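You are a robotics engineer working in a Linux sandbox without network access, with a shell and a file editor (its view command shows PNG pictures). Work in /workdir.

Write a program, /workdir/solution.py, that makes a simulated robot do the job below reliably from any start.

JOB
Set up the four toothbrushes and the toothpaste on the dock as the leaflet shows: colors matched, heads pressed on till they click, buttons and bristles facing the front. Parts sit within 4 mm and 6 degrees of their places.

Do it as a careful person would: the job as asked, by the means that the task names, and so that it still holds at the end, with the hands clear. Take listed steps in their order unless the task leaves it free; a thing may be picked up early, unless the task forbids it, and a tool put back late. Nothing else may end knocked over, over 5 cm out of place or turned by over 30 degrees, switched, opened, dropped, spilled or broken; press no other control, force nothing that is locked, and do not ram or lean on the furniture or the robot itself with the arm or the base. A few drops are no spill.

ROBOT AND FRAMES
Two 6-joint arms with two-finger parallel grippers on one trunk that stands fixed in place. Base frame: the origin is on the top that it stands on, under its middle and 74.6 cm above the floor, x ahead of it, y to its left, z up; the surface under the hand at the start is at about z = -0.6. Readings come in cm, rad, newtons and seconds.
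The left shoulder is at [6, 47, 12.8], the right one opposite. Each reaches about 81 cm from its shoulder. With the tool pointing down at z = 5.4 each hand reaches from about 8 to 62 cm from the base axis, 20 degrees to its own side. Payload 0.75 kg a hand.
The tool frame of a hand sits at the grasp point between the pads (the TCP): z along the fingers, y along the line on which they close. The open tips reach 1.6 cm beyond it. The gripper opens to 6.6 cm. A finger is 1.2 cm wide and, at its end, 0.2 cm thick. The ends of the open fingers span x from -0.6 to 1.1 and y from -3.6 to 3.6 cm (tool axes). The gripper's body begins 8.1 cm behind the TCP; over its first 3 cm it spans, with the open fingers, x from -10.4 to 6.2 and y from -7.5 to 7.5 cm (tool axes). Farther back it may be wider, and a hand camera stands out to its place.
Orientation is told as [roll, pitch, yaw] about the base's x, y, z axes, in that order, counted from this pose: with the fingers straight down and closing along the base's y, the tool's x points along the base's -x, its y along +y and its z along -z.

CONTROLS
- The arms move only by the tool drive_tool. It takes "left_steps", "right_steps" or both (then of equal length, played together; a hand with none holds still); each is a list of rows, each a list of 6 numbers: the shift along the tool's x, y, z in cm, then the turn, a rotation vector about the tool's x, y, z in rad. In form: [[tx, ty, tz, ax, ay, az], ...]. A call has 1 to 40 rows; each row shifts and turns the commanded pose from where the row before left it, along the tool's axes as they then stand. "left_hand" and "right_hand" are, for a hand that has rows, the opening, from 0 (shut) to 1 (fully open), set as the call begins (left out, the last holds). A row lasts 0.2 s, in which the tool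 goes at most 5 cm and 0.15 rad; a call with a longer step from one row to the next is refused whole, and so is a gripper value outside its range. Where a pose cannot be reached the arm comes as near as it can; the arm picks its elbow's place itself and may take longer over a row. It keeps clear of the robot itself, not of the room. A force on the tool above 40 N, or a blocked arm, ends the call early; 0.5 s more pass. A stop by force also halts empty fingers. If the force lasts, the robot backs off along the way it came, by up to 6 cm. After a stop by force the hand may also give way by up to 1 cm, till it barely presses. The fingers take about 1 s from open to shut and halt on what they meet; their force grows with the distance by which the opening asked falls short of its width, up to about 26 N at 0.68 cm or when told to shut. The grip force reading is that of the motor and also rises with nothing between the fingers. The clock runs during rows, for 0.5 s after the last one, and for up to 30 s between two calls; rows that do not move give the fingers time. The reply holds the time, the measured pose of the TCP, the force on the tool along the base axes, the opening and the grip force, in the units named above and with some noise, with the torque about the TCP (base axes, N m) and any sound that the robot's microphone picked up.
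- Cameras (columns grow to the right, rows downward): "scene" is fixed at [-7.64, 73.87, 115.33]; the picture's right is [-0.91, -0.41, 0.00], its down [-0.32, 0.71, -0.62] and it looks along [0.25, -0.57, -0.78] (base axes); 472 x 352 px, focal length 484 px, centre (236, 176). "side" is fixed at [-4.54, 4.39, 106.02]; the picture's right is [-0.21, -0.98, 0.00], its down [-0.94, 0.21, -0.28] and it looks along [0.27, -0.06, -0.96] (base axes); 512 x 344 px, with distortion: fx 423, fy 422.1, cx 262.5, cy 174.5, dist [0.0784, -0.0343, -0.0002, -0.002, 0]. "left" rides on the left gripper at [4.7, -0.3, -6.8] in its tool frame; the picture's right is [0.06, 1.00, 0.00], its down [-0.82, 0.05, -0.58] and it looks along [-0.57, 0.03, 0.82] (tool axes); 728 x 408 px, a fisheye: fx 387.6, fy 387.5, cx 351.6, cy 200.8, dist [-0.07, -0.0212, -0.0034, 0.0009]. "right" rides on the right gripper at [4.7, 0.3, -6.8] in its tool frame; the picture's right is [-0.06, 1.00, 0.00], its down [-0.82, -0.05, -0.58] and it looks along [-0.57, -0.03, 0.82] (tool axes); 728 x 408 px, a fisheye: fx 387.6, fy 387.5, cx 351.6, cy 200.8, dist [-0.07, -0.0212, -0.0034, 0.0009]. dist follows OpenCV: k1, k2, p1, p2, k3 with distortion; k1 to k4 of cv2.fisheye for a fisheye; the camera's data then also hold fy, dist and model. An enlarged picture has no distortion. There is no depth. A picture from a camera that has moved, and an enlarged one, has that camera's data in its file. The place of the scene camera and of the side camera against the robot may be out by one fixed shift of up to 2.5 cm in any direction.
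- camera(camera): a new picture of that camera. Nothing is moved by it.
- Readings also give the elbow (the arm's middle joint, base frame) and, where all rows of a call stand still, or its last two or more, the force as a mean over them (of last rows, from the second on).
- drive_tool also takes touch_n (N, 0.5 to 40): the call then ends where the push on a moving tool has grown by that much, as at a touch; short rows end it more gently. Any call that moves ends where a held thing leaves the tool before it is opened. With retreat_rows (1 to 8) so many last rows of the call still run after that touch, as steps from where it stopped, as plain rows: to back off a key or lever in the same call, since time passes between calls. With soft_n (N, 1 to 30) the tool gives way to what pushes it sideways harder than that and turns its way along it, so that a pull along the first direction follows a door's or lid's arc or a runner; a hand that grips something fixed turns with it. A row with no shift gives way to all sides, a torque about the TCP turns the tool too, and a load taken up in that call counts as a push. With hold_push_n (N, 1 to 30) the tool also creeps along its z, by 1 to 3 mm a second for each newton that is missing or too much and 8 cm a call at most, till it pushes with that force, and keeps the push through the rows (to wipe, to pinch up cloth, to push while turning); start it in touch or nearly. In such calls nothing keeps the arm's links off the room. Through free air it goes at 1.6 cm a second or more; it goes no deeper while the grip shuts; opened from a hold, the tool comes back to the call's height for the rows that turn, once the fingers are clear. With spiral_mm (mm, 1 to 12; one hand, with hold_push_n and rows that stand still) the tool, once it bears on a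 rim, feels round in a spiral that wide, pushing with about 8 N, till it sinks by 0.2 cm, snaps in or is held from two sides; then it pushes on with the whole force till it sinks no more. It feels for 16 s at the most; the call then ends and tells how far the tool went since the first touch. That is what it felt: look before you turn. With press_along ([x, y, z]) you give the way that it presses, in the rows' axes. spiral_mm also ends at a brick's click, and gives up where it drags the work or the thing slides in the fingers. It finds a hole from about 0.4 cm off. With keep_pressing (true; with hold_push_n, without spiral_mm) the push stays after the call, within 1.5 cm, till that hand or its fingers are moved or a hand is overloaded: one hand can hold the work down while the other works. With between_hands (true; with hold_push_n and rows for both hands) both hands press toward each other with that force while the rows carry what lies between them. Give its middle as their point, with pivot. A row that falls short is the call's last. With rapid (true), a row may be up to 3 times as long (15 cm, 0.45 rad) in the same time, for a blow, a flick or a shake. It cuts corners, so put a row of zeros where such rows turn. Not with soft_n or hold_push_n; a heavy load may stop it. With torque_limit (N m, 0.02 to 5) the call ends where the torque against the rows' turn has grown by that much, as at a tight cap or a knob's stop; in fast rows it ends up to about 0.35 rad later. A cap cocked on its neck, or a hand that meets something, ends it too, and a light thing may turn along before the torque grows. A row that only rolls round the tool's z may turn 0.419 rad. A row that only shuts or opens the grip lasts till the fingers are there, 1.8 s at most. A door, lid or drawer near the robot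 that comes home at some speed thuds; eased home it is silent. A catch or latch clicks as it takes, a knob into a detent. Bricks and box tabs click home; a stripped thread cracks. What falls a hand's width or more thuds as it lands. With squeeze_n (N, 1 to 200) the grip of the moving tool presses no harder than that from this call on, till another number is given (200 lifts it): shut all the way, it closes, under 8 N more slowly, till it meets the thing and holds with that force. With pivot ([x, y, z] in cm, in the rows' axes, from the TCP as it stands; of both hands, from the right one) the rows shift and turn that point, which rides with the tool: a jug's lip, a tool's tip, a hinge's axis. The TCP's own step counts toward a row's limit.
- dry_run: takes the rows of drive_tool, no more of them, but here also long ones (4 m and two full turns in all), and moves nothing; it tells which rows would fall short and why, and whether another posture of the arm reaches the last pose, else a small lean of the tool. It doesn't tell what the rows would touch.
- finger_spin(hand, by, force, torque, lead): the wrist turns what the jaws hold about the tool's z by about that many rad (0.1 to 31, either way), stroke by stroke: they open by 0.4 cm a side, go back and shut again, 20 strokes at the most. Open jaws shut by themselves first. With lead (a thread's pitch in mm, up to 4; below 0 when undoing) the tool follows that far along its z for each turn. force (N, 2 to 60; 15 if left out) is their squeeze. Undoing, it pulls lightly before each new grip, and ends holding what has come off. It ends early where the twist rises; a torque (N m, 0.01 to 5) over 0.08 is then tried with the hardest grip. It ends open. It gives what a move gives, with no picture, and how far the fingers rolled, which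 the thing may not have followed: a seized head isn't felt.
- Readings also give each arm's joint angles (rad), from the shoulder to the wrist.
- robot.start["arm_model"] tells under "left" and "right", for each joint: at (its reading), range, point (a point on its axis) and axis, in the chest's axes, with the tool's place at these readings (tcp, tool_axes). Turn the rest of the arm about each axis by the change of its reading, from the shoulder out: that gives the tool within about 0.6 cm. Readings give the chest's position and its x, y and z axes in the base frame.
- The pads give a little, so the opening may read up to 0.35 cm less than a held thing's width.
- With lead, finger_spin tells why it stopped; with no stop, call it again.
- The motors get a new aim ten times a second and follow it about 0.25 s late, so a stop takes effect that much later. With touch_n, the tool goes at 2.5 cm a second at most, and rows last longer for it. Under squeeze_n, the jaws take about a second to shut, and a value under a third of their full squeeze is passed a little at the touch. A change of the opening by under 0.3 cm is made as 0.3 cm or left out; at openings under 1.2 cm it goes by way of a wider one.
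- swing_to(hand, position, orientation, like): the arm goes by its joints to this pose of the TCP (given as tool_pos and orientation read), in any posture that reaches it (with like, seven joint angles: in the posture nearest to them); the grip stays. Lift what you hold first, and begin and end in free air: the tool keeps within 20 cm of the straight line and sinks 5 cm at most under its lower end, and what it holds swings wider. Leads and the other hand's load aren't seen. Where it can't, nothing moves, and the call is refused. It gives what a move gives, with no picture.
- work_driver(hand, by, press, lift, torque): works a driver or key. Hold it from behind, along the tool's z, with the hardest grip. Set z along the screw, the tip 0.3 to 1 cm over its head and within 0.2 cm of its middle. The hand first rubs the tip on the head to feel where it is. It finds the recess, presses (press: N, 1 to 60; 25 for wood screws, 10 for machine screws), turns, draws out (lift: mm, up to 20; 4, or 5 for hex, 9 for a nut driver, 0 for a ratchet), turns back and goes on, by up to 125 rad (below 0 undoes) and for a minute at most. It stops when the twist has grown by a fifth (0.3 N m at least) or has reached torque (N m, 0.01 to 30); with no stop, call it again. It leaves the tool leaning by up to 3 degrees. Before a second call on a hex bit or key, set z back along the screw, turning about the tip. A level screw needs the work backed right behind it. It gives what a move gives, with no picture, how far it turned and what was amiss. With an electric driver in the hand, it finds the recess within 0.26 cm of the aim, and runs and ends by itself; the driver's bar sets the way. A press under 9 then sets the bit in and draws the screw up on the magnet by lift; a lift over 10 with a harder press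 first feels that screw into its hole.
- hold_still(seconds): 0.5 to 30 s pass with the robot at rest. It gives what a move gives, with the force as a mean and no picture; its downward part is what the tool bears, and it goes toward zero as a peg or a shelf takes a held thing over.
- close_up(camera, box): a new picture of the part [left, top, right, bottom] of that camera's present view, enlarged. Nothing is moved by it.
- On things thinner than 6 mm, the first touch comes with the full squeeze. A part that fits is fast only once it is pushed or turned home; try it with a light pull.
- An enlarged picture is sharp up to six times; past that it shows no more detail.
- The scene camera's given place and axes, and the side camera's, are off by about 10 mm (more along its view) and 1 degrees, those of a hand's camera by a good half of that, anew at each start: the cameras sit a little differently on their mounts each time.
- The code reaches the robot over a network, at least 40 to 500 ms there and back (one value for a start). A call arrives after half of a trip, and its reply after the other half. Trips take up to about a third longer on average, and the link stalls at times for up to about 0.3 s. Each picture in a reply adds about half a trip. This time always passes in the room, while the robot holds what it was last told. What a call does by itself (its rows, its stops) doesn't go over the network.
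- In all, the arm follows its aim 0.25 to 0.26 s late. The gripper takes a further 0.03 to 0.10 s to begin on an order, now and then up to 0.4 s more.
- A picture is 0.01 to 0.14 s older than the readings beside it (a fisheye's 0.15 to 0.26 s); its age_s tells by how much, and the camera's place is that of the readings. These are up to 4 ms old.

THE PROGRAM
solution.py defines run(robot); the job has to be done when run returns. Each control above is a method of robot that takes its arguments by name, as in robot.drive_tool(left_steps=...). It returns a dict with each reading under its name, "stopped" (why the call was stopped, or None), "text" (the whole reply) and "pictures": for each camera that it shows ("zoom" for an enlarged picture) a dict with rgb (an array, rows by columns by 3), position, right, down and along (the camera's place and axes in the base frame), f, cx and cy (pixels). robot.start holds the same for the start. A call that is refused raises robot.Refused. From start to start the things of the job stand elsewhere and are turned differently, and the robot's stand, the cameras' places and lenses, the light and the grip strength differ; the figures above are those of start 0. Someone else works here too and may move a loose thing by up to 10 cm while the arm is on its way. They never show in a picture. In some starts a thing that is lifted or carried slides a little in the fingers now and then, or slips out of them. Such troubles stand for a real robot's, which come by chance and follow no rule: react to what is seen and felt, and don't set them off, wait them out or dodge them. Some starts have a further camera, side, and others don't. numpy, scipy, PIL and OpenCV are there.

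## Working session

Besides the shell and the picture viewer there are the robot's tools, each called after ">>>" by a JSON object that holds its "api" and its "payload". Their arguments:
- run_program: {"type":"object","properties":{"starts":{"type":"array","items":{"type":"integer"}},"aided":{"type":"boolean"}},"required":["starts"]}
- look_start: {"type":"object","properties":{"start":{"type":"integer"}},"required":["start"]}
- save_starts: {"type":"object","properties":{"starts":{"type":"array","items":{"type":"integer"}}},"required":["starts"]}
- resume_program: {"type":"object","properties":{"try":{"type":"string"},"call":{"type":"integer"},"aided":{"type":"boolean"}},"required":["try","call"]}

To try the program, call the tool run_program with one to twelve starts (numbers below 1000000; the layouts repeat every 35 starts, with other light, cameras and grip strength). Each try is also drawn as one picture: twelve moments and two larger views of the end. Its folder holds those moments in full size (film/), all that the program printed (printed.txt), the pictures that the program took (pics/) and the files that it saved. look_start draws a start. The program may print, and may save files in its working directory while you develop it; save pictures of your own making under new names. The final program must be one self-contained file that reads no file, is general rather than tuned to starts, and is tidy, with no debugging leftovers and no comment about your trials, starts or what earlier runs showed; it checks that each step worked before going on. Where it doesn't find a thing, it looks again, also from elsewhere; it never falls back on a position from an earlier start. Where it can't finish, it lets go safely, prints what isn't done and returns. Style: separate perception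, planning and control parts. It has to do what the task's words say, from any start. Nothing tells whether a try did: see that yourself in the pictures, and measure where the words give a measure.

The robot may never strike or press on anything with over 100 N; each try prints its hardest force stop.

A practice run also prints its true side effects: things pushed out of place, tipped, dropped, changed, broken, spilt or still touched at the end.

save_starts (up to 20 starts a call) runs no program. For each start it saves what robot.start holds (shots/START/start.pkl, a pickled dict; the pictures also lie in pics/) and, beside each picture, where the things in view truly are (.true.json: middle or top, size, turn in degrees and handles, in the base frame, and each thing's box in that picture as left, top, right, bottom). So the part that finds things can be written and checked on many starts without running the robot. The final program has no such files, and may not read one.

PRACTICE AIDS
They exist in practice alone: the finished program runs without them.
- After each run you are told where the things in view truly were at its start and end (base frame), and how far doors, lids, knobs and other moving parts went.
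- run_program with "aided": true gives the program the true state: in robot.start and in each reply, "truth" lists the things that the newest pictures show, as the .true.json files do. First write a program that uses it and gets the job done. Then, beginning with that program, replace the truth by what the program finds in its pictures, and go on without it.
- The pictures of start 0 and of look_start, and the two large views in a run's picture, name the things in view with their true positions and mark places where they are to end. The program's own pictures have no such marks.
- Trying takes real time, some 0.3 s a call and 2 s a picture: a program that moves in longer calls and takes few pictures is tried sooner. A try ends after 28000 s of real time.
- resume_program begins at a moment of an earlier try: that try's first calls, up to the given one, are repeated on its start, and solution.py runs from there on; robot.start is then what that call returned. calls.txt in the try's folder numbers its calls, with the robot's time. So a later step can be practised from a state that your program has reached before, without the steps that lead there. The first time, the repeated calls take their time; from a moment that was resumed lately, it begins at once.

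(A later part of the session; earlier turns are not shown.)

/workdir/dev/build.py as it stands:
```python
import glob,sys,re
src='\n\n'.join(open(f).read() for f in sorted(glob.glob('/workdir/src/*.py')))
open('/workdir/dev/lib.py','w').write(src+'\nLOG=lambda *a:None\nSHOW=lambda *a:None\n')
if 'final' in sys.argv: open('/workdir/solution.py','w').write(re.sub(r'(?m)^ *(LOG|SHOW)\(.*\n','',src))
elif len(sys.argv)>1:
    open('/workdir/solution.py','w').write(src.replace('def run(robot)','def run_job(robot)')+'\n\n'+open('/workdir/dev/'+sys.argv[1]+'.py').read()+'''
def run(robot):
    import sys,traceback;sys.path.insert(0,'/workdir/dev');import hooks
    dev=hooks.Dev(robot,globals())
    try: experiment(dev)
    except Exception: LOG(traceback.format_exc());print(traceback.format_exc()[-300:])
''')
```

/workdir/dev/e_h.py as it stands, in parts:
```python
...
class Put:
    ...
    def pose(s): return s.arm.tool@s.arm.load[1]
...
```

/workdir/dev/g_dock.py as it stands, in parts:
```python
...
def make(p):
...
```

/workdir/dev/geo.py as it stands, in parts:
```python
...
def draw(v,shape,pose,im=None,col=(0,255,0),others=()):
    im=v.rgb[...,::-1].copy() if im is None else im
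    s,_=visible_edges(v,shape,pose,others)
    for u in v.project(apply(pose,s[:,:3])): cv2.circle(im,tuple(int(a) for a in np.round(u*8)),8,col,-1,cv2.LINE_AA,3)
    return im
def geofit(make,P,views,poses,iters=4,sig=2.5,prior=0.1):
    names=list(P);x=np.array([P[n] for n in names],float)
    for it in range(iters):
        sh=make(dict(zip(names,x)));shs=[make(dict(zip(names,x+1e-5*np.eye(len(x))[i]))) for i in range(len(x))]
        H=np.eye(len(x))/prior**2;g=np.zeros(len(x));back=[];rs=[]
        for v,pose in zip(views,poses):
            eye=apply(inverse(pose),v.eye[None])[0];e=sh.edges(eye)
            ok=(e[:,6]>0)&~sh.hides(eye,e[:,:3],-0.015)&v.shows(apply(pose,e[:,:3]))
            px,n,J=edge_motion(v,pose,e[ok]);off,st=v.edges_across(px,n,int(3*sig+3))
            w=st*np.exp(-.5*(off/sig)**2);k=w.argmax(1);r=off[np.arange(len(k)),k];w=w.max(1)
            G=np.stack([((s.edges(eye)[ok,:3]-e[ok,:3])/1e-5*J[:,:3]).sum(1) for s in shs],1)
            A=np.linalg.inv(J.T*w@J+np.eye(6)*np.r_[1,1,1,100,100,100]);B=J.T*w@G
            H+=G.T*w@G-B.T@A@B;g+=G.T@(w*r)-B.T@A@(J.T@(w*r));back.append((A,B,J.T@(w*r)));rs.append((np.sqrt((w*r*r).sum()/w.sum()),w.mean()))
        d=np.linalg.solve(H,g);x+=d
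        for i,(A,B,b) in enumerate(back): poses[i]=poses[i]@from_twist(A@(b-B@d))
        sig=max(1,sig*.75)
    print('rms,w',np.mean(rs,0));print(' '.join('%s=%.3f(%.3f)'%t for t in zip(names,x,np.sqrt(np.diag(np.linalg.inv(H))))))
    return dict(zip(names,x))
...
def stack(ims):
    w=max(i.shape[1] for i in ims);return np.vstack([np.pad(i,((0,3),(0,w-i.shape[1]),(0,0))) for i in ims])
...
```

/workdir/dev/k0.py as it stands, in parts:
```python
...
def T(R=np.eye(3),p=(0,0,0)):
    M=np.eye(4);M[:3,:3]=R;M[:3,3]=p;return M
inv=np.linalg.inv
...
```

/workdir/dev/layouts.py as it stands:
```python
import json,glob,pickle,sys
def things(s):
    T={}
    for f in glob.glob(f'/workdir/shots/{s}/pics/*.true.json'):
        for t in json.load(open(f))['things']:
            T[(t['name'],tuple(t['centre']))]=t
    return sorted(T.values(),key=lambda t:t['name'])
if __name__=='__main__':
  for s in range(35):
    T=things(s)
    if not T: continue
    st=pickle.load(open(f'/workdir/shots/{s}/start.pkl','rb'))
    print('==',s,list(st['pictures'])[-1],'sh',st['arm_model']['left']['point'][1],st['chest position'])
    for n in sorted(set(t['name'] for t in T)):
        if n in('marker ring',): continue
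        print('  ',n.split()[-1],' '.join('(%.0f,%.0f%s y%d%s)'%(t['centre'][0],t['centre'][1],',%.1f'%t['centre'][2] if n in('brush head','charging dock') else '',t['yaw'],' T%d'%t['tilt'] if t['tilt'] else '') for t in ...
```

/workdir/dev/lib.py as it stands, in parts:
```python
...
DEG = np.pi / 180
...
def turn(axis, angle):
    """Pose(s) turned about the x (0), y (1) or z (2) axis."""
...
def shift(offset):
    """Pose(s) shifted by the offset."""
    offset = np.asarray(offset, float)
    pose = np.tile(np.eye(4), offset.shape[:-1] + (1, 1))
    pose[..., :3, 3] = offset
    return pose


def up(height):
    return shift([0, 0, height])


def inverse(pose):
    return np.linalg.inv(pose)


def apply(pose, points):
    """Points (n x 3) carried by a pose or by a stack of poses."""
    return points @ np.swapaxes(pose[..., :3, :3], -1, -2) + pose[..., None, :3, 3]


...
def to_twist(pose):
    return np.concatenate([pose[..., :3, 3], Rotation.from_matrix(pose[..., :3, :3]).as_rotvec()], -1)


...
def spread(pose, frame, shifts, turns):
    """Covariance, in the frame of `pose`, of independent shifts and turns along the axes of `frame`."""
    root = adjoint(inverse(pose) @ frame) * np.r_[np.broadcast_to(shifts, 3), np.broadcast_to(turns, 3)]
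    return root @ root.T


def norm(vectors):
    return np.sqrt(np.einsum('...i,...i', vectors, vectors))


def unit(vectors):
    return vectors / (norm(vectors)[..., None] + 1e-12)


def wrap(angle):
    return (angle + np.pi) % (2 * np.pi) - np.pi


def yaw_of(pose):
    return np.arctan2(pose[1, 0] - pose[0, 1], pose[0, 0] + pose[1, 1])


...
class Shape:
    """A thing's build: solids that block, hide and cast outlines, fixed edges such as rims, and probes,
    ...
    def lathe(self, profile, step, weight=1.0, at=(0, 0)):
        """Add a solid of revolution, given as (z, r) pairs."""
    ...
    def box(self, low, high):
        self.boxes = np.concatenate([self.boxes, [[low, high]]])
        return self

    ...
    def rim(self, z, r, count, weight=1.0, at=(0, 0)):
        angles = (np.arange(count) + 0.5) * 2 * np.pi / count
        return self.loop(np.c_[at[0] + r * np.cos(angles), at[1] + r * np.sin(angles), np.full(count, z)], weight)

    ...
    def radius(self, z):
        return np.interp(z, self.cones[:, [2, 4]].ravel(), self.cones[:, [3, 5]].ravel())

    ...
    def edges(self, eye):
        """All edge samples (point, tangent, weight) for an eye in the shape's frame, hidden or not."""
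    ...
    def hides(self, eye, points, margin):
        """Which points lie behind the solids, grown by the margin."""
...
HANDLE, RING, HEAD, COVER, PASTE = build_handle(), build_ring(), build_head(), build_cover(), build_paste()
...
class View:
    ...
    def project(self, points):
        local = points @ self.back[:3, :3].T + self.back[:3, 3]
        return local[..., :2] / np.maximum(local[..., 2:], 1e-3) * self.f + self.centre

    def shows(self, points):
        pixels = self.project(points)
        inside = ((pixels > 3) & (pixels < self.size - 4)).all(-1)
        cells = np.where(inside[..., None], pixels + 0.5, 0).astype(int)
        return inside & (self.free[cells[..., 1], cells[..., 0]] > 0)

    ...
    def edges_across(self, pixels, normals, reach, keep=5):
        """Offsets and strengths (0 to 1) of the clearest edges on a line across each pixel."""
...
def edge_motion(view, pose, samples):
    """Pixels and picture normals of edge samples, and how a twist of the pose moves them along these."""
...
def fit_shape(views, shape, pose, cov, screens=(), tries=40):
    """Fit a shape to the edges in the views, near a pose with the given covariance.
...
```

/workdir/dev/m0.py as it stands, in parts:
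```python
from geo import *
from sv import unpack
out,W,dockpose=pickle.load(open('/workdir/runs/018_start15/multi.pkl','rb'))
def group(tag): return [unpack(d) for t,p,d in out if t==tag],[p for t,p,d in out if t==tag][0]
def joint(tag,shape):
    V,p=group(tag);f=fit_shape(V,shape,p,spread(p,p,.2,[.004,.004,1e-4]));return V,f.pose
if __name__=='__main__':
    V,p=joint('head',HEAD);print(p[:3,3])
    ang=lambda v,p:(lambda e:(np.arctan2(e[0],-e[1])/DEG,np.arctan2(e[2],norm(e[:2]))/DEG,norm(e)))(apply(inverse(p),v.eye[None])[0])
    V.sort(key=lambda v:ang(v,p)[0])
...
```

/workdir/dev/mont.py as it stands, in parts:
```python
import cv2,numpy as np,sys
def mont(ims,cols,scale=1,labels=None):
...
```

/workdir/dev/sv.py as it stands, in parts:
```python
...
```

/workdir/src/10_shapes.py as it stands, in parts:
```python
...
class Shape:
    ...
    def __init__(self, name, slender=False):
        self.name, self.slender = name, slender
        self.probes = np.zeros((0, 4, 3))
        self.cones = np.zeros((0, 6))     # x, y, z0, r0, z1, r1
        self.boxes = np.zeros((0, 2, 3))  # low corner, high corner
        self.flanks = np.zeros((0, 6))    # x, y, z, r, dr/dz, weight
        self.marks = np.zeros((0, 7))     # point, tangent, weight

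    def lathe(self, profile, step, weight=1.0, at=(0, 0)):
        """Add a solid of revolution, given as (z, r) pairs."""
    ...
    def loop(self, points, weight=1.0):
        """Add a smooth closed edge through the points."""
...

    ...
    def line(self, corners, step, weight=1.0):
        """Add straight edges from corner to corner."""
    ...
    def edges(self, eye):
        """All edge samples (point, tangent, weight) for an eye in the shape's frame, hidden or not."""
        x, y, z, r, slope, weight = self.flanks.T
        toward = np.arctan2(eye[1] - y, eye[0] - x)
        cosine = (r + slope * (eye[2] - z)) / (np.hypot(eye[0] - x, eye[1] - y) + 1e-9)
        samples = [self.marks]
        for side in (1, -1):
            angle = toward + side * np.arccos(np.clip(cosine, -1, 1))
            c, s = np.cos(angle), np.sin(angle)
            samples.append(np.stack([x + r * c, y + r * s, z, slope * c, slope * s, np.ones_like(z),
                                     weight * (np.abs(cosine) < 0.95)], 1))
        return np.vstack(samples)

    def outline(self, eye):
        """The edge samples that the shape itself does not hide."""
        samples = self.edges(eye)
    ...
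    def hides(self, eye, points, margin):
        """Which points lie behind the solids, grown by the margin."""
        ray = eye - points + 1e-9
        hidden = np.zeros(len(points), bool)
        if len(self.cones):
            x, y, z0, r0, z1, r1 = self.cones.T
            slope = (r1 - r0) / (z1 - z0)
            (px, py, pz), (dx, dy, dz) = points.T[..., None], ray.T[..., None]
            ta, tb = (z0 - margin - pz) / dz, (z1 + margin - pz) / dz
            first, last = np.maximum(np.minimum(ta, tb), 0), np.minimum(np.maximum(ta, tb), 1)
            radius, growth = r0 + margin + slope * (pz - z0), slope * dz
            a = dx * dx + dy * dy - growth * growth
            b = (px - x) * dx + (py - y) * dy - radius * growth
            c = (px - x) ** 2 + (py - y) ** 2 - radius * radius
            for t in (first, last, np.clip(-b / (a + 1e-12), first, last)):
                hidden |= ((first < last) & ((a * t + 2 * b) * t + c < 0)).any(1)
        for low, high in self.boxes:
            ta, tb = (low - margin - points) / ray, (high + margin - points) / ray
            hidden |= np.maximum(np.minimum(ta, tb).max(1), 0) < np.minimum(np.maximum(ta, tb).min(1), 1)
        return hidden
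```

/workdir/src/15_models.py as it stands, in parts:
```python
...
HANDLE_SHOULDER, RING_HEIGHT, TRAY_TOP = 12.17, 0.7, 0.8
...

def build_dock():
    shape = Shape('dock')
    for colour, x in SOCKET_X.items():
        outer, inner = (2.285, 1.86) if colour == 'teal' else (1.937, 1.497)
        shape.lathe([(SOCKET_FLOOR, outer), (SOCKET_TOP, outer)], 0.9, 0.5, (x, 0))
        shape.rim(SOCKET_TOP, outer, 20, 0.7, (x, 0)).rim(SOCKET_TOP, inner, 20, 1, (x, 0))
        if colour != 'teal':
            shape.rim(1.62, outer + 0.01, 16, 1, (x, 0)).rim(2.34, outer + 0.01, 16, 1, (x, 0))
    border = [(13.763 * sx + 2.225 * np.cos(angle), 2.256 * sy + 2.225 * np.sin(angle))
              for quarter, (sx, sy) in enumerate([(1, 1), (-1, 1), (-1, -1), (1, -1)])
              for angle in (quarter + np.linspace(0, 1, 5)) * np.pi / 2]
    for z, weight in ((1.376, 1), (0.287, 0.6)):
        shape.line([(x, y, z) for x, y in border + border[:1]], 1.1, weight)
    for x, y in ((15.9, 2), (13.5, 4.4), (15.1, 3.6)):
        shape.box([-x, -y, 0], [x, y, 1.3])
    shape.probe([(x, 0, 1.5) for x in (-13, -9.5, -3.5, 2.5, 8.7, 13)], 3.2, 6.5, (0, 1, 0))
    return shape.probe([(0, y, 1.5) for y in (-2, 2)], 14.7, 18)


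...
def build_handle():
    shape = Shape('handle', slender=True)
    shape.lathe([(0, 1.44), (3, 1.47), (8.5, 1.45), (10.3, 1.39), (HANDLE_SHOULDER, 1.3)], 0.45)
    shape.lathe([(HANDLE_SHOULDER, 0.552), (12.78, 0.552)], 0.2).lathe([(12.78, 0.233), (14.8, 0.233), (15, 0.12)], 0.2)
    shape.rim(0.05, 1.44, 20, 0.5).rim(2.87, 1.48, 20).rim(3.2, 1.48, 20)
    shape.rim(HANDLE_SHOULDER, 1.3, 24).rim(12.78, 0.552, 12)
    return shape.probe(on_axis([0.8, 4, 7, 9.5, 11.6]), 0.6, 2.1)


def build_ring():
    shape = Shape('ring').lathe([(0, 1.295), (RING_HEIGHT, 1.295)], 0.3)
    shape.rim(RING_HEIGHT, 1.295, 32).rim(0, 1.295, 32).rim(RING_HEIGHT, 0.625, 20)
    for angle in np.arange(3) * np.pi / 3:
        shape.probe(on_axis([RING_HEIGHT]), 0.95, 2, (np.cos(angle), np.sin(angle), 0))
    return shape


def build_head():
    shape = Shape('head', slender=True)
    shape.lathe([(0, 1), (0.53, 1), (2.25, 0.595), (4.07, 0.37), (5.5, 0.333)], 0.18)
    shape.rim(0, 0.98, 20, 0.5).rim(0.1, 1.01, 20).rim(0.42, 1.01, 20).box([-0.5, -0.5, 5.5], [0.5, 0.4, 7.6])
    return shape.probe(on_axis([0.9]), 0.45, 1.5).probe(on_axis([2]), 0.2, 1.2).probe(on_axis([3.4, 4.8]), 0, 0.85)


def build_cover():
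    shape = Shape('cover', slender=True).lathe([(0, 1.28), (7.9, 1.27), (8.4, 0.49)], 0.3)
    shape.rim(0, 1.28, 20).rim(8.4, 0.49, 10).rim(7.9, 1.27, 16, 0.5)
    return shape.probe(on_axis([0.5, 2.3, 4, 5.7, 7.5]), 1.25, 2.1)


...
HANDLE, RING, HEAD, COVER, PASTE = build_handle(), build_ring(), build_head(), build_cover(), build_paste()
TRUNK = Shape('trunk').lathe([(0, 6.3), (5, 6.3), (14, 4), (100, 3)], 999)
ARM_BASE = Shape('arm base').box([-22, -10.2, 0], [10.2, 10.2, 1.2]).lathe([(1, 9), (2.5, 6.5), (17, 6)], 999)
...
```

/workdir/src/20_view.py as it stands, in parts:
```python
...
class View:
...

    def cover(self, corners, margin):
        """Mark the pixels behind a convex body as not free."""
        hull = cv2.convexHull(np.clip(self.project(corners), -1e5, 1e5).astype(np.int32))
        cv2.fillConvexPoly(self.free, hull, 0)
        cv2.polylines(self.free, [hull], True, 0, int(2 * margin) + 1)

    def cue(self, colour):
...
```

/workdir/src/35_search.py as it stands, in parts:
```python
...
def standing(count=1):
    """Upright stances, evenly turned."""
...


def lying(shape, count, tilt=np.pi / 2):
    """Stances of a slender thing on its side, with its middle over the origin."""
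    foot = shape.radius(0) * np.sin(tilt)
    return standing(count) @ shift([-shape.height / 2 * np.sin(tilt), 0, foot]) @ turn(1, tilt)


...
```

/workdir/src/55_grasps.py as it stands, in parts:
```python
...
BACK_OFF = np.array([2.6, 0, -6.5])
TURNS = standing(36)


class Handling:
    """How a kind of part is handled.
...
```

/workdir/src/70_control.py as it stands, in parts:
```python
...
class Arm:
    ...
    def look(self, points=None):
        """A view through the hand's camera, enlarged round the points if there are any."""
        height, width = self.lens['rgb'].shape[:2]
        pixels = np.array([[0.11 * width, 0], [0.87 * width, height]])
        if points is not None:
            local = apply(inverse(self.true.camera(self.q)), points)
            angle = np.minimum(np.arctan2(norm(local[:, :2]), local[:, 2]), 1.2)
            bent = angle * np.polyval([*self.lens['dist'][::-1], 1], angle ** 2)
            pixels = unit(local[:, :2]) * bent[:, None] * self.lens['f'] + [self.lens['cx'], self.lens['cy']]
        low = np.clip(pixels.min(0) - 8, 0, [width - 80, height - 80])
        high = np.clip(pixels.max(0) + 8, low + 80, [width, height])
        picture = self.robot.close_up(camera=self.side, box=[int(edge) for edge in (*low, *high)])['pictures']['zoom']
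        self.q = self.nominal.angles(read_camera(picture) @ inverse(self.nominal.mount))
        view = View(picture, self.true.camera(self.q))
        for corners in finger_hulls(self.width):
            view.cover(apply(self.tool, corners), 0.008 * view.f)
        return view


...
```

View /workdir/view/a.png

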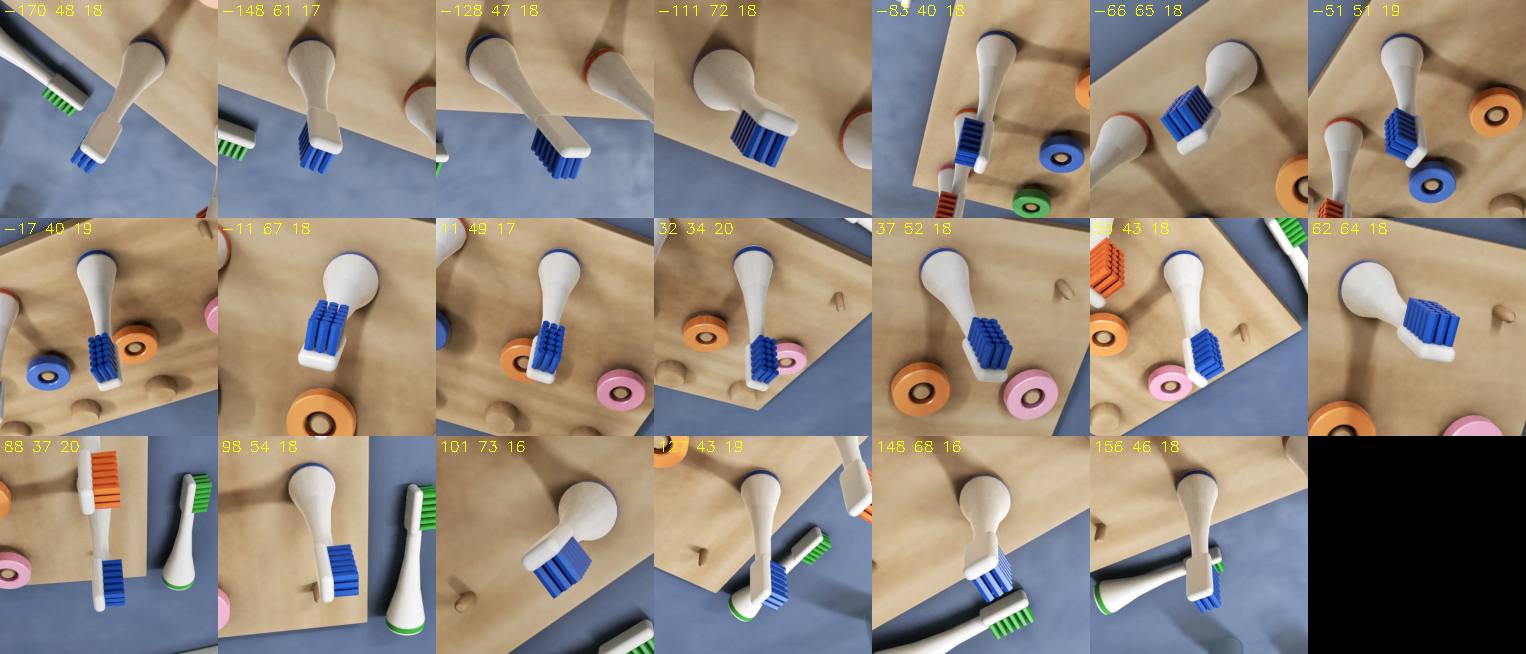

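```bash
cd /workdir/dev && cat >> geo.py <<'EOF'
def multifit(make,P,views,pose,iters=7,sig=4,prior=.15,slack=.05):
    """shared x,y,(z via params); per-view shift slack"""
    names=list(P);x=np.r_[[P[n] for n in names],0,0,0.];sl=np.zeros((len(views),3));n=len(names)
    for it in range(iters):
        sh=make(dict(zip(names,x)));shs=[make(dict(zip(names,x+1e-5*np.eye(len(x))[i]))) for i in range(n)]
        H=np.eye(len(x))/prior**2;g=np.zeros(len(x));back=[];rs=[]
        for v,s in zip(views,sl):
            p=pose@shift(x[n:]+s);eye=apply(inverse(p),v.eye[None])[0];e=sh.edges(eye)
            ok=(e[:,6]>0)&~sh.hides(eye,e[:,:3],-0.015)&v.shows(apply(p,e[:,:3]))
            px,nn,J=edge_motion(v,p,e[ok]);J=J[:,:3];off,st=v.edges_across(px,nn,int(3*sig+3))
            w=st*np.exp(-.5*(off/sig)**2);k=w.argmax(1);r=off[np.arange(len(k)),k];w=w.max(1);rs.append((np.sqrt((w*r*r).sum()/w.sum()),w.mean()));w=w*.3
            G=np.c_[np.stack([((q.edges(eye)[ok,:3]-e[ok,:3])/1e-5*J).sum(1) for q in shs],1),J]
            A=np.linalg.inv(J.T*w@J+np.eye(3)/slack**2);B=J.T*w@G;b=J.T@(w*r)-s/slack**2
            H+=G.T*w@G-B.T@A@B;g+=G.T@(w*r)-B.T@A@b;back.append((A,B,b))
        d=np.linalg.solve(H,g);x+=d
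        for i,(A,B,b) in enumerate(back): sl[i]+=A@(b-B@d)
        sig=max(1,sig*.75)
    print('rms,w',np.mean(rs,0),'slack',sl.std(0),'pos',(pose@shift(x[n:]))[:3,3]);print(' '.join('%s=%.3f(%.3f)'%t for t in zip(names,x,np.sqrt(np.diag(np.linalg.inv(H))))))
    return dict(zip(names,x)),[pose@shift(x[n:]+s) for s in sl]
EOF
cat > m1.py <<'EOF'
from m0 import *
ims=[]
V,p=joint('head',HEAD)
Z=[0,.53,1.4,2.25,3.1,4.07,5.4]
def mk(P):
    s=Shape('h').lathe([(z,P['r%d'%i]) for i,z in enumerate(Z)],.1).rim(0.1,P['rb'],40).rim(P['zb'],P['rb'],40).box([-.6,-.85,5.5],[.6,.4,7.6]);return s
P,ps=multifit(mk,dict(**{'r%d'%i:float(HEAD.radius(z)) for i,z in enumerate(Z)},rb=1,zb=.42),V,p)
ims+=[draw(V[i],mk(P),ps[i]) for i in (0,1)]
V,p=joint('ring',RING)
def mk(P):
    return Shape('r').lathe([(0,P['r']),(P['z1'],P['r'])],.21).lathe([(P['z1'],P['r']),(P['z2'],P['r2'])],9).rim(0,P['r'],60).rim(P['z1'],P['r'],60).rim(P['z2'],P['r2'],60).rim(P['z2'],P['ri'],40)
P,ps=multifit(mk,dict(r=1.3,z1=.6,z2=.7,r2=1.2,ri=.63),V,p)
ims+=[draw(V[i],mk(P),ps[i]) for i in (0,1)]
V,p=joint('top',HANDLE)
def mk(P):
    s=Shape('h').lathe([(2.9,P['r0']),(8.5,P['r1']),(10.3,P['r2']),(12.17,P['r3'])],.3).lathe([(12.17,P['rc']),(P['zc'],P['rc'])],.2).lathe([(P['zc'],P['rs']),(14.7,P['rs'])],.193)
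    return s.rim(12.17,P['r3'],50).rim(P['zc'],P['rc'],30).rim(12.17,P['rc']+.02,30)
P,ps=multifit(mk,dict(r0=1.47,r1=1.45,r2=1.39,r3=1.3,rc=.55,zc=12.78,rs=.233),V,p)
ims+=[draw(V[i],mk(P),ps[i]) for i in (0,)]
V,p=joint('cover',COVER)
def mk(P):
    return Shape('c').lathe([(0,P['r0']),(P['z1'],P['r1'])],.303).rim(0,P['r0'],40).rim(P['z1'],P['r1'],40).rim(P['z2'],P['r2'],20)
P,ps=multifit(mk,dict(r0=1.28,r1=1.27,z1=7.9,z2=8.4,r2=.49),V,p)
ims+=[draw(V[i],mk(P),ps[i]) for i in (0,)]
cv2.imwrite('../view/a.png',mont(ims,3,.7))
EOF
python3 m1.py
```

```text
rms,w [0.7  0.58] slack [0.03 0.04 0.03] pos [ 28.32 -19.69   0.59]
r0=0.960(0.005) r1=0.988(0.003) r2=0.789(0.003) r3=0.590(0.003) r4=0.482(0.002) r5=0.362(0.002) r6=0.332(0.006) rb=0.988(0.002) zb=0.440(0.007)
rms,w [0.57 0.6 ] slack [0.03 0.02 0.03] pos [ 32.63 -13.22   1.39]
r=1.302(0.002) z1=0.576(0.005) z2=0.647(0.005) r2=1.244(0.002) ri=0.619(0.002)
rms,w [0.65 0.62] slack [0.04 0.04 0.03] pos [14.23  0.82  1.4 ]
r0=1.445(0.005) r1=1.464(0.004) r2=1.395(0.004) r3=1.310(0.002) rc=0.559(0.002) zc=12.792(0.003) rs=0.242(0.002)
rms,w [0.74 0.49] slack [0.03 0.03 0.03] pos [ 14.4  -18.07  -0.04]
r0=1.285(0.003) r1=1.266(0.002) z1=7.873(0.014) z2=8.394(0.015) r2=0.496(0.003)
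```

View /workdir/view/a.png

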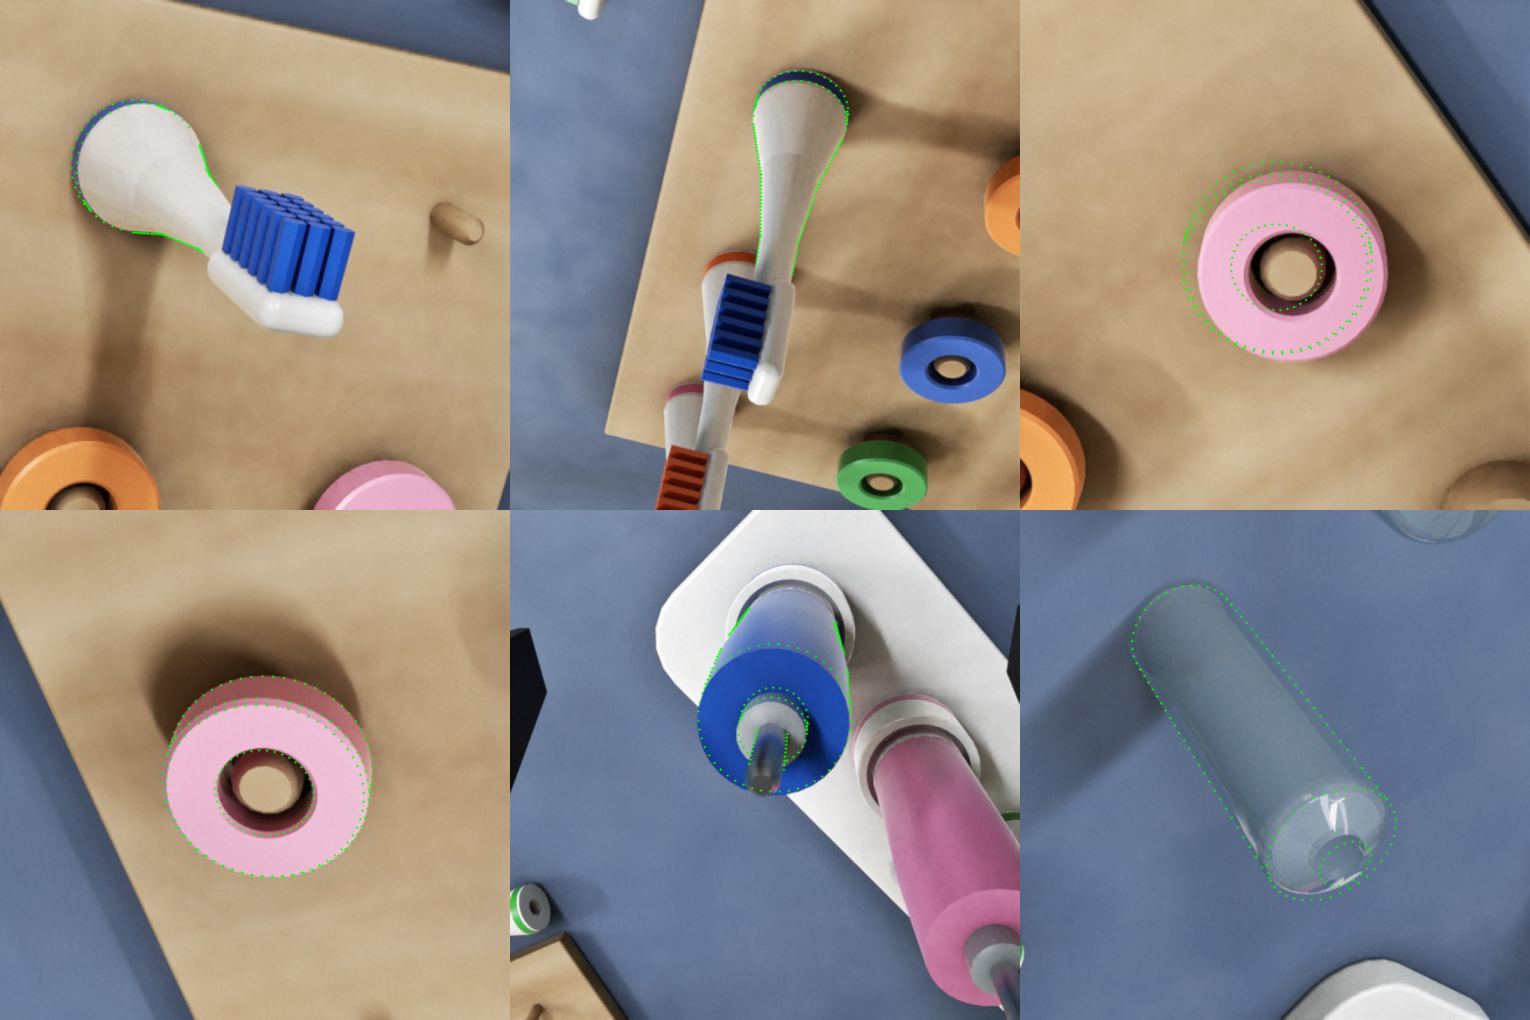

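```bash
cd /workdir/dev && python3 -c "
import layouts
for s in (15,32,0):
  for t in layouts.things(s):
    if t['name'] in('brush head','charging dock') or (t['name']=='marker ring' and s==15): print(t['name'],t['centre'],t['size'],t['foot_top_z'])
" | uniq | head -14; python3 - <<'EOF'
s=open('geo.py').read()
s=s.replace("sl=np.zeros((len(views),3));n=len(names)","n=len(names);sl=np.array([to_twist(inverse(pose)@fit_shape([v],make(P),pose,spread(pose,pose,.12,1e-5)).pose)[:3] for v in views])").replace("slack=.05","slack=.08")
open('geo.py','w').write(s)
EOF
python3 m1.py
```

```text
brush head [28.5, -19.3, 3.8] [2.0, 2.0, 7.6] [0.0, 7.6]
brush head [30.6, -30.1, 3.8] [2.0, 2.0, 7.6] [0.0, 7.6]
charging dock [25.3, 7.0, 1.3] [32.0, 9.0, 4.2] [-0.8, 3.4]
marker ring [34.9, -23.7, 0.9] [2.6, 2.6, 0.7] [0.6, 1.3]
marker ring [32.8, -12.9, 0.9] [2.6, 2.6, 0.7] [0.6, 1.3]
marker ring [36.0, -29.1, 0.9] [2.6, 2.6, 0.7] [0.6, 1.3]
marker ring [33.9, -18.3, 0.9] [2.6, 2.6, 0.7] [0.6, 1.3]
brush head [25.9, -22.3, 3.9] [2.0, 2.0, 7.6] [0.1, 7.7]
brush head [25.4, -33.3, 3.9] [2.0, 2.0, 7.6] [0.1, 7.7]
charging dock [31.9, 12.0, 1.4] [32.0, 9.0, 4.2] [-0.7, 3.5]
brush head [21.8, -24.8, 0.7] [2.0, 2.0, 7.6] [-1.0, 2.5]
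brush head [23.7, -36.2, 4.0] [2.0, 2.0, 7.6] [0.2, 7.8]
charging dock [31.5, 2.5, 1.5] [32.0, 9.0, 4.2] [-0.6, 3.6]
rms,w [0.52 0.78] slack [0.05 0.05 0.04] pos [ 28.27 -19.68   0.65]
r0=0.939(0.004) r1=0.983(0.003) r2=0.779(0.003) r3=0.585(0.003) r4=0.478(0.002) r5=0.359(0.002) r6=0.334(0.005) rb=0.985(0.002) zb=0.449(0.005)
rms,w [0.52 0.73] slack [0.05 0.07 0.03] pos [ 32.66 -13.2    1.41]
r=1.300(0.003) z1=0.575(0.005) z2=0.660(0.005) r2=1.242(0.003) ri=0.658(0.002)
rms,w [0.56 0.73] slack [0.05 0.05 0.06] pos [14.23  0.8   1.41]
r0=1.454(0.005) r1=1.460(0.004) r2=1.398(0.004) r3=1.308(0.003) rc=0.559(0.002) zc=12.793(0.003) rs=0.242(0.002)
rms,w [0.71 0.53] slack [0.05 0.05 0.1 ] pos [ 14.41 -18.06  -0.04]
r0=1.283(0.003) r1=1.270(0.003) z1=7.825(0.018) z2=8.350(0.019) r2=0.497(0.003)
```

```bash
cd /workdir && python3 - <<'EOF'
s=open('src/10_shapes.py').read()
s=s.replace("""        self.marks = np.zeros((0, 7))     # point, tangent, weight
""","""        self.marks = np.zeros((0, 7))     # point, tangent, weight
        self.details = []                 # (shape, pose) of pieces with another axis
""")
s=s.replace("""                                     weight * (np.abs(cosine) < 0.95)], 1))
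""","""                                     weight * (np.abs(cosine) < 0.95)], 1))
        for shape, pose in self.details:
            local = shape.edges(apply(inverse(pose), eye[None])[0])
            samples.append(np.c_[apply(pose, local[:, :3]), local[:, 3:6] @ pose[:3, :3].T, local[:, 6]])
""")
s=s.replace("""np.minimum(np.maximum(ta, tb).min(1), 1)
""","""np.minimum(np.maximum(ta, tb).min(1), 1)
        for shape, pose in self.details:
            hidden |= shape.hides(apply(inverse(pose), eye[None])[0], apply(inverse(pose), points), margin)
""")
open('src/10_shapes.py','w').write(s)
EOF
python3 dev/build.py; cd dev; cat > m2.py <<'EOF'
from m0 import *
V,p=joint('head',HEAD)
def mk(P):
    s=Shape('h').lathe([(0,.985),(.53,.985),(2.25,.585),(4.07,.36),(5.5,.333)],.18).rim(0.1,.99,20).rim(.45,.99,20)
    r=P['pr'];y=P['py'];z1=P['z1']
    for sg in(1,-1): s.lathe([(5.6,r),(z1,r)],.2,1,(sg*P['px'],y))
    s.box([-P['px'],y-r,5.5],[P['px'],y+r,z1])
    s.details.append((Shape('t').lathe([(-.38,r),(.38,r)],.15),shift([0,y,z1])@turn(1,np.pi/2)))
    t=Shape('b')
    for i in(-1,0,1):
        for j in range(6): at=(i*P['dx'],P['zt']-j*P['dz']);t.lathe([(0,P['tr']),(P['L'],P['tr'])],.2,1,at)
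    s.details.append((t,turn(0,np.pi/2)))
    for sg in(1,-1): s.line([(sg*(P['dx']+.1),-P['L'],z) for z in (5.7,7.2)],.25)
    return s
P=dict(pr=.2,py=.2,px=.39,z1=7.5,dx=.34,zt=7.3,dz=.3,tr=.14,L=.83)
for k in range(2): P,ps=multifit(mk,P,V,p,sig=3)
def crop(i):
    im=draw(V[i],mk(P),ps[i]);u=V[i].project((ps[i]@up(6.5))[:3,3]);return cv2.getRectSubPix(im,(300,300),tuple(u))
cv2.imwrite('../view/a.png',mont([crop(i) for i in range(10)],5,1))
EOF
python3 m2.py
```

```text
rms,w [0.67 0.61] slack [0.05 0.06 0.05] pos [ 28.27 -19.68   0.61]
pr=0.220(0.002) py=0.196(0.002) px=0.323(0.003) z1=7.453(0.008) dx=0.327(0.001) zt=7.302(0.006) dz=0.304(0.001) tr=0.141(0.001) L=0.834(0.003)
rms,w [0.65 0.64] slack [0.05 0.06 0.06] pos [ 28.27 -19.67   0.6 ]
pr=0.223(0.002) py=0.197(0.002) px=0.319(0.003) z1=7.448(0.008) dx=0.307(0.001) zt=7.309(0.006) dz=0.314(0.001) tr=0.142(0.001) L=0.844(0.003)
```

View /workdir/view/a.png

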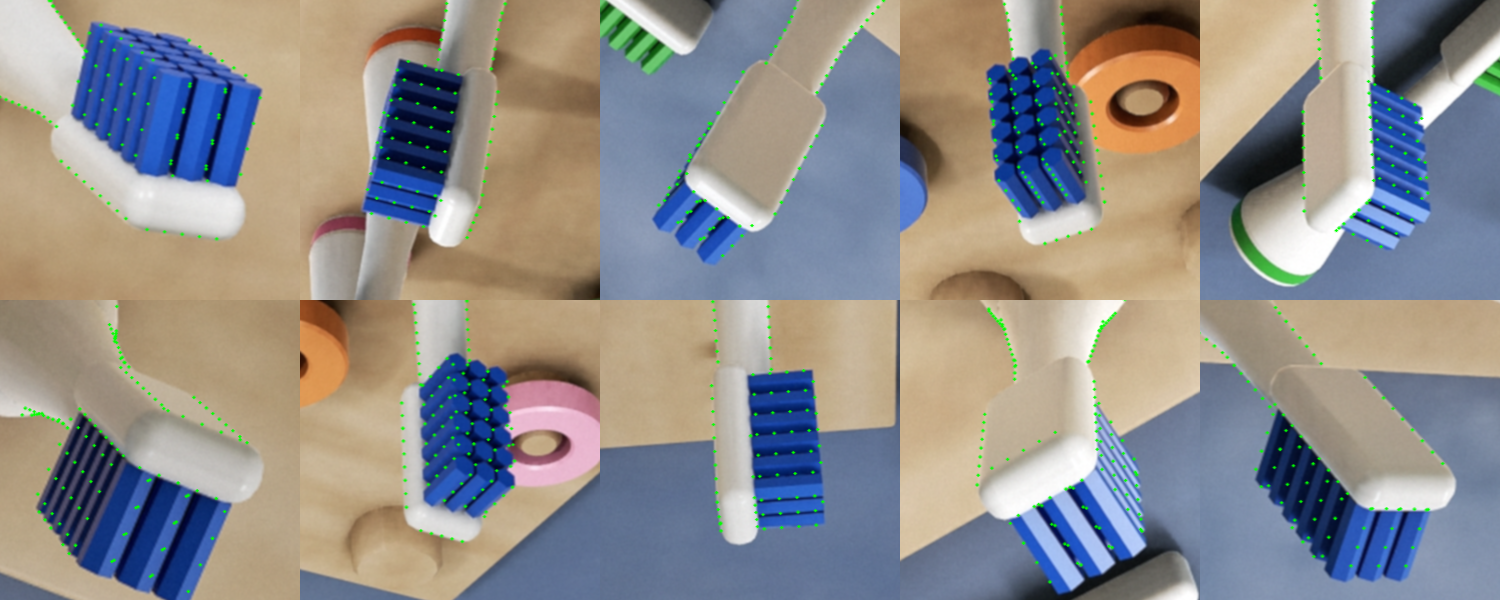

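```bash
cd /workdir && python3 - <<'EOF'
s=open('src/10_shapes.py').read()
s=s.replace("""        self.details = []                 # (shape, pose) of pieces with another axis
""","")
i=s.index("        for shape, pose in self.details:\n            local");j=s.index("        return np.vstack(samples)");s=s[:i]+s[j:]
i=s.index("        for shape, pose in self.details:");j=s.index("        return hidden");s=s[:i]+s[j:]
open('src/10_shapes.py','w').write(s)
s=open('src/15_models.py').read()
s=s.replace("[(0, 1.44), (3, 1.47), (8.5, 1.45), (10.3, 1.39), (HANDLE_SHOULDER, 1.3)]","[(0, 1.44), (3, 1.46), (8.5, 1.455), (10.3, 1.395), (HANDLE_SHOULDER, 1.305)]")
s=s.replace("0.552","0.556").replace("0.233","0.24").replace("rim(HANDLE_SHOULDER, 1.3, 24)","rim(HANDLE_SHOULDER, 1.305, 24)")
s=s.replace("""lathe([(0, 1.295), (RING_HEIGHT, 1.295)], 0.3)
    shape.rim(RING_HEIGHT, 1.295, 32).rim(0, 1.295, 32).rim(RING_HEIGHT, 0.625, 20)""","""lathe([(0, 1.3), (0.6, 1.3), (RING_HEIGHT, 1.24)], 0.3)
    shape.rim(0.02, 1.3, 32).rim(0.6, 1.3, 32, 0.6).rim(0.69, 1.245, 32).rim(0.69, 0.66, 20)""")
s=s.replace("[(0, 1), (0.53, 1), (2.25, 0.595), (4.07, 0.37), (5.5, 0.333)]","[(0, 0.98), (0.44, 0.985), (2.15, 0.585), (3.98, 0.36), (5.4, 0.333)]").replace("shape.rim(0, 0.98, 20, 0.5).rim(0.1, 1.01, 20).rim(0.42, 1.01, 20).box([-0.5, -0.5, 5.5], [0.5, 0.4, 7.6])","shape.rim(0.01, 0.98, 24).rim(0.36, 0.99, 24).box([-0.55, -0.8, 5.4], [0.55, 0.42, 7.6])")
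s=s.replace("(7.9, 1.27), (8.4, 0.49)","(7.87, 1.27), (8.4, 0.497)").replace("rim(8.4, 0.49, 10).rim(7.9,","rim(8.4, 0.497, 10).rim(7.87,")
s=s.replace('''def build_dock():''','''def box_corners(low, high):
    return np.stack(np.meshgrid(*zip(low, high)), -1).reshape(-1, 3)


def build_dock():''')
s=s.replace('''TRUNK = Shape''','''ROUND = np.linspace(0, 2 * np.pi, 40, endpoint=False)
BUTTON = np.c_[0.55 * np.cos(ROUND), np.full(len(ROUND), -1.53), 7.96 + 0.94 * np.sin(ROUND)]
HANDLE_WITH_BUTTON = build_handle().loop(BUTTON, 1.5)
# The patch that tells a part's front, and the piece that hides it from behind, as corners of convex bodies.
FRONTS = {HANDLE: (BUTTON, np.c_[1.45 * np.cos(ROUND), 1.45 * np.sin(ROUND), np.resize([3, 12], len(ROUND))]),
          HEAD: (box_corners([-0.46, -0.84, 5.52], [0.46, 0, 7.34]), box_corners([-0.52, 0, 5.4], [0.52, 0.4, 7.55]))}
TRUNK = Shape''')
open('src/15_models.py','w').write(s)
s=open('src/20_view.py').read()
s=s.replace('''    def cover(self, corners, margin):
        """Mark the pixels behind a convex body as not free."""
        hull = cv2.convexHull(np.clip(self.project(corners), -1e5, 1e5).astype(np.int32))
        cv2.fillConvexPoly(self.free, hull, 0)
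        cv2.polylines(self.free, [hull], True, 0, int(2 * margin) + 1)
''','''    def paint(self, mask, corners, value, margin=0):
        """Set the pixels of a mask that a convex body covers."""
        hull = cv2.convexHull(np.clip(self.project(corners) + 0.5, -2e4, 2e4).astype(np.int32))
        cv2.fillConvexPoly(mask, hull, value)
        return cv2.polylines(mask, [hull], True, value, int(2 * margin) + 1)
''')
open('src/20_view.py','w').write(s)
s=open('src/70_control.py').read()
s=s.replace("view.cover(apply(self.tool, corners), 0.008 * view.f)","view.paint(view.free, apply(self.tool, corners), 0, 0.008 * view.f)")
open('src/70_control.py','w').write(s)
EOF
cat > src/38_spin.py <<'EOF'
def front_mask(view, shape, pose):
    """The pixels that show a part's button or bristles."""
    patch, shield = FRONTS[shape]
    mask = view.paint(np.zeros_like(view.free), apply(pose, patch), 1)
    if apply(inverse(pose), view.eye[None])[0, 1] > patch[:, 1].max():
        view.paint(mask, apply(pose, shield), 0)
    return mask & view.free


def front_evidence(view, shape, colour, pose):
    """For each of the TURNS of a part, the area (cm2) that looks like its front, less the area that does not."""
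    cue = view.cue(colour)
    odds = np.clip(4 * (cue - 0.6) if shape is HEAD else 4 * (0.4 - cue), -1, 1)
    masks = (front_mask(view, shape, turned) for turned in pose @ TURNS)
    pixel = norm(apply(pose, FRONTS[shape][0]).mean(0) - view.eye) / view.f
    return np.array([cv2.mean(odds, mask)[0] * cv2.countNonZero(mask) for mask in masks]) * pixel ** 2


def tuft_turn(view, pose):
    """The small turn about its axis that lines a head up with the streaks of its tufts."""
    rows, columns = np.nonzero(front_mask(view, HEAD, pose))
    grey = cv2.GaussianBlur(view.rgb.astype(np.float32).sum(2), (0, 0), 1)
    slopes = np.stack([cv2.Scharr(grey, -1, 1, 0)[rows, columns], cv2.Scharr(grey, -1, 0, 1)[rows, columns]], 1)
    flat = (np.c_[columns, rows] - view.centre) / view.f
    planes = unit(np.c_[slopes, -(slopes * flat).sum(1)]) @ (view.back @ pose)[:3, :3]
    angles = np.arange(-20, 20, 0.25) * DEG
    askew = planes[:, :2] @ [-np.sin(angles), np.cos(angles)]
    return angles[np.argmax(np.sqrt(norm(slopes)) @ np.exp(-0.5 * (askew / 0.05) ** 2))]
EOF
sed -i '/^TURNS = standing(36)/d' src/55_grasps.py; python3 - <<'EOF'
s=open('/workdir/src/35_search.py').read()
s=s.replace('''def lying(''','''TURNS = standing(36)


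def lying(''');open('/workdir/src/35_search.py','w').write(s)
EOF
python3 dev/build.py; cd dev; cat > m2.py <<'EOF'
from m0 import *
V,p=joint('head',HEAD)
ang=lambda v,p:(lambda e:(np.arctan2(e[0],-e[1])/DEG,np.arctan2(e[2],norm(e[:2]))/DEG,norm(e)))(apply(inverse(p),v.eye[None])[0])
V.sort(key=lambda v:ang(v,p)[0])
for v in V:
    t=time.time();f=fit_shape([v],HEAD,p,spread(p,p,.25,[.015,.015,1e-4]));e=front_evidence(v,HEAD,'blue',f.pose);k=e.argmax();q=f.pose@TURNS[k];a=tuft_turn(v,q)
    print('%5d %3d %3d'%ang(v,p@up(6.5)),'%.2f'%f.score,to_twist(inverse(p)@f.pose)[:5]*[1,1,1,57,57],'coarse',k,'%.2f'%e.max(),'fine %.1f'%(wrap(yaw_of(q)+a-yaw_of(p))/DEG),'%.2fs'%(time.time()-t))
V,p=joint('top',HANDLE);V.sort(key=lambda v:ang(v,p)[0])
for v in V:
    f=fit_shape([v],HANDLE,p,spread(p,p,.2,[.01,.01,1e-4]));e=front_evidence(v,HANDLE,'blue',f.pose);k=e.argmax();q=f.pose@TURNS[k];g=fit_shape([v],HANDLE_WITH_BUTTON,q,spread(q,q,.03,[.002,.002,.1]))
    print('%5d %3d %3d'%ang(v,p@up(8)),'%.2f'%f.score,to_twist(inverse(p@up(13))@f.pose@up(13))[:5]*[1,1,1,57,57],'coarse',k,'%.2f'%e.max(),'fine %.1f'%(wrap(yaw_of(g.pose)-yaw_of(dockpose))/DEG))
EOF
sed -i '1a import time' m2.py; python3 m2.py
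```

```text
 -170  47  18 0.89 [ 0.04 -0.02  0.02  0.03  0.09] coarse 0 0.23 fine 0.5 0.08s
 -148  60  17 0.88 [ 0.01 -0.04 -0.08  0.2   0.3 ] coarse 0 0.41 fine 0.5 0.08s
 -129  47  18 0.77 [ 0.01 -0.06 -0.19 -0.12  0.01] coarse 0 0.90 fine 0.3 0.07s
 -111  72  18 0.76 [ 0.04 -0.02 -0.1  -0.21 -0.02] coarse 1 0.22 fine 0.0 0.08s
  -83  40  18 0.90 [-0.01  0.14 -0.03  0.11  0.26] coarse 1 1.14 fine -0.8 0.06s
  -66  65  17 0.80 [ 0.07  0.09 -0.06 -0.32  0.27] coarse 1 0.28 fine -0.2 0.07s
  -51  51  19 0.85 [ 0.07  0.08 -0.12  0.71 -0.34] coarse 2 1.04 fine 0.2 0.07s
  -17  40  19 0.94 [ 0.06  0.09 -0.02 -0.09  0.11] coarse 0 0.84 fine -0.2 0.06s
  -11  67  18 0.80 [ 0.05  0.12 -0.02 -0.34  0.15] coarse 0 0.79 fine 0.0 0.10s
   11  48  17 0.94 [ 0.06  0.08 -0.06 -0.26  0.22] coarse 0 1.02 fine 1.3 0.06s
   32  34  20 0.93 [ 0.02 -0.01 -0.16 -0.29  0.36] coarse 0 1.46 fine 0.8 0.06s
   37  52  18 0.92 [ 0.05  0.08 -0.12 -0.1   0.06] coarse 0 1.28 fine 0.5 0.07s
   59  43  18 0.93 [-0.01  0.13 -0.15 -0.04 -0.03] coarse 35 1.55 fine 0.5 0.06s
   63  63  17 0.87 [-0.06  0.03 -0.17 -0.46 -0.14] coarse 35 0.92 fine 0.3 0.07s
   88  36  20 0.47 [ 0.39 -0.05  0.08 -0.9  -0.2 ] coarse 35 1.17 fine 1.5 0.06s
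   98  54  18 0.89 [-0.01  0.07 -0.05 -0.1  -0.61] coarse 0 1.16 fine 0.3 0.06s
  102  72  15 0.75 [-0.04 -0.02 -0.09 -0.12  0.1 ] coarse 0 0.32 fine -0.0 0.07s
  127  42  19 0.83 [-0.06 -0.06 -0.1  -0.04  0.07] coarse 0 0.39 fine -0.2 0.06s
  148  68  16 0.84 [-0.11  0.03 -0.11  0.13 -0.17] coarse 34 -0.20 fine -0.3 0.05s
  156  45  18 0.81 [-0.02 -0.05 -0.13 -0.15  0.01] coarse 0 0.45 fine 0.0 0.05s
 -143  78  15 0.89 [ 0.06 -0.08  0.05  0.48  0.04] coarse 21 0.22 fine -153.1
 -138  59  14 0.82 [ 0.01  0.01  0.23  0.72 -0.24] coarse 16 0.33 fine 150.2
  -86  55  17 0.83 [-0.07 -0.04  0.05  0.68 -0.19] coarse 34 0.19 fine -12.4
  -53  33  21 0.82 [ 0.01 -0.14  0.1   0.54  0.22] coarse 35 0.85 fine -8.6
  -24  35  20 0.89 [ 0.06 -0.1   0.05  0.74 -0.05] coarse 0 1.24 fine -0.1
   -6  62  16 0.86 [ 0.   -0.04  0.06  0.52  0.07] coarse 0 0.70 fine 0.4
   -4  18  20 0.87 [-0.08 -0.06  0.02  0.49  0.05] coarse 0 1.69 fine 0.8
    9  40  19 0.90 [ 0.   -0.07  0.09  0.33 -0.07] coarse 0 1.30 fine 0.2
   27  22  15 0.90 [ 0.03 -0.07 -0.    0.34  0.14] coarse 0 1.49 fine -0.2
   47  42  18 0.86 [-0.12 -0.1  -0.11  0.31 -0.  ] coarse 0 0.73 fine 0.0
   61  76  19 0.79 [0.08 0.07 0.08 0.31 0.09] coarse 6 0.29 fine 56.5
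   76  36  14 0.77 [-0.01  0.04 -0.02  0.7   0.11] coarse 10 1.53 fine 100.2
  112  60  15 0.86 [ 0.08 -0.06  0.15  0.2   0.02] coarse 8 0.31 fine 79.0
  174  57  14 0.85 [-0.02 -0.02  0.09  0.23 -0.01] coarse 13 0.44 fine 134.8
```

```bash
cd /workdir/dev && cat > m3.py <<'EOF'
from m0 import *
ang=lambda v,p:(lambda e:(np.arctan2(e[0],-e[1])/DEG,np.arctan2(e[2],norm(e[:2]))/DEG,norm(e)))(apply(inverse(p),v.eye[None])[0])
V,p=joint('top',HANDLE);V.sort(key=lambda v:ang(v,p)[0]);V=[V[i] for i in (1,2,3,5,10,11,13)]
cv2.imwrite('../view/a.png',mont([draw(v,HANDLE_WITH_BUTTON,p) for v in V]+[(v.cue('blue')*255*v.free).astype(np.uint8) for v in V],7,.3,['%d %d %d'%ang(v,p@up(8)) for v in V]*2))
EOF
python3 m3.py
```

```text
(no output)
```

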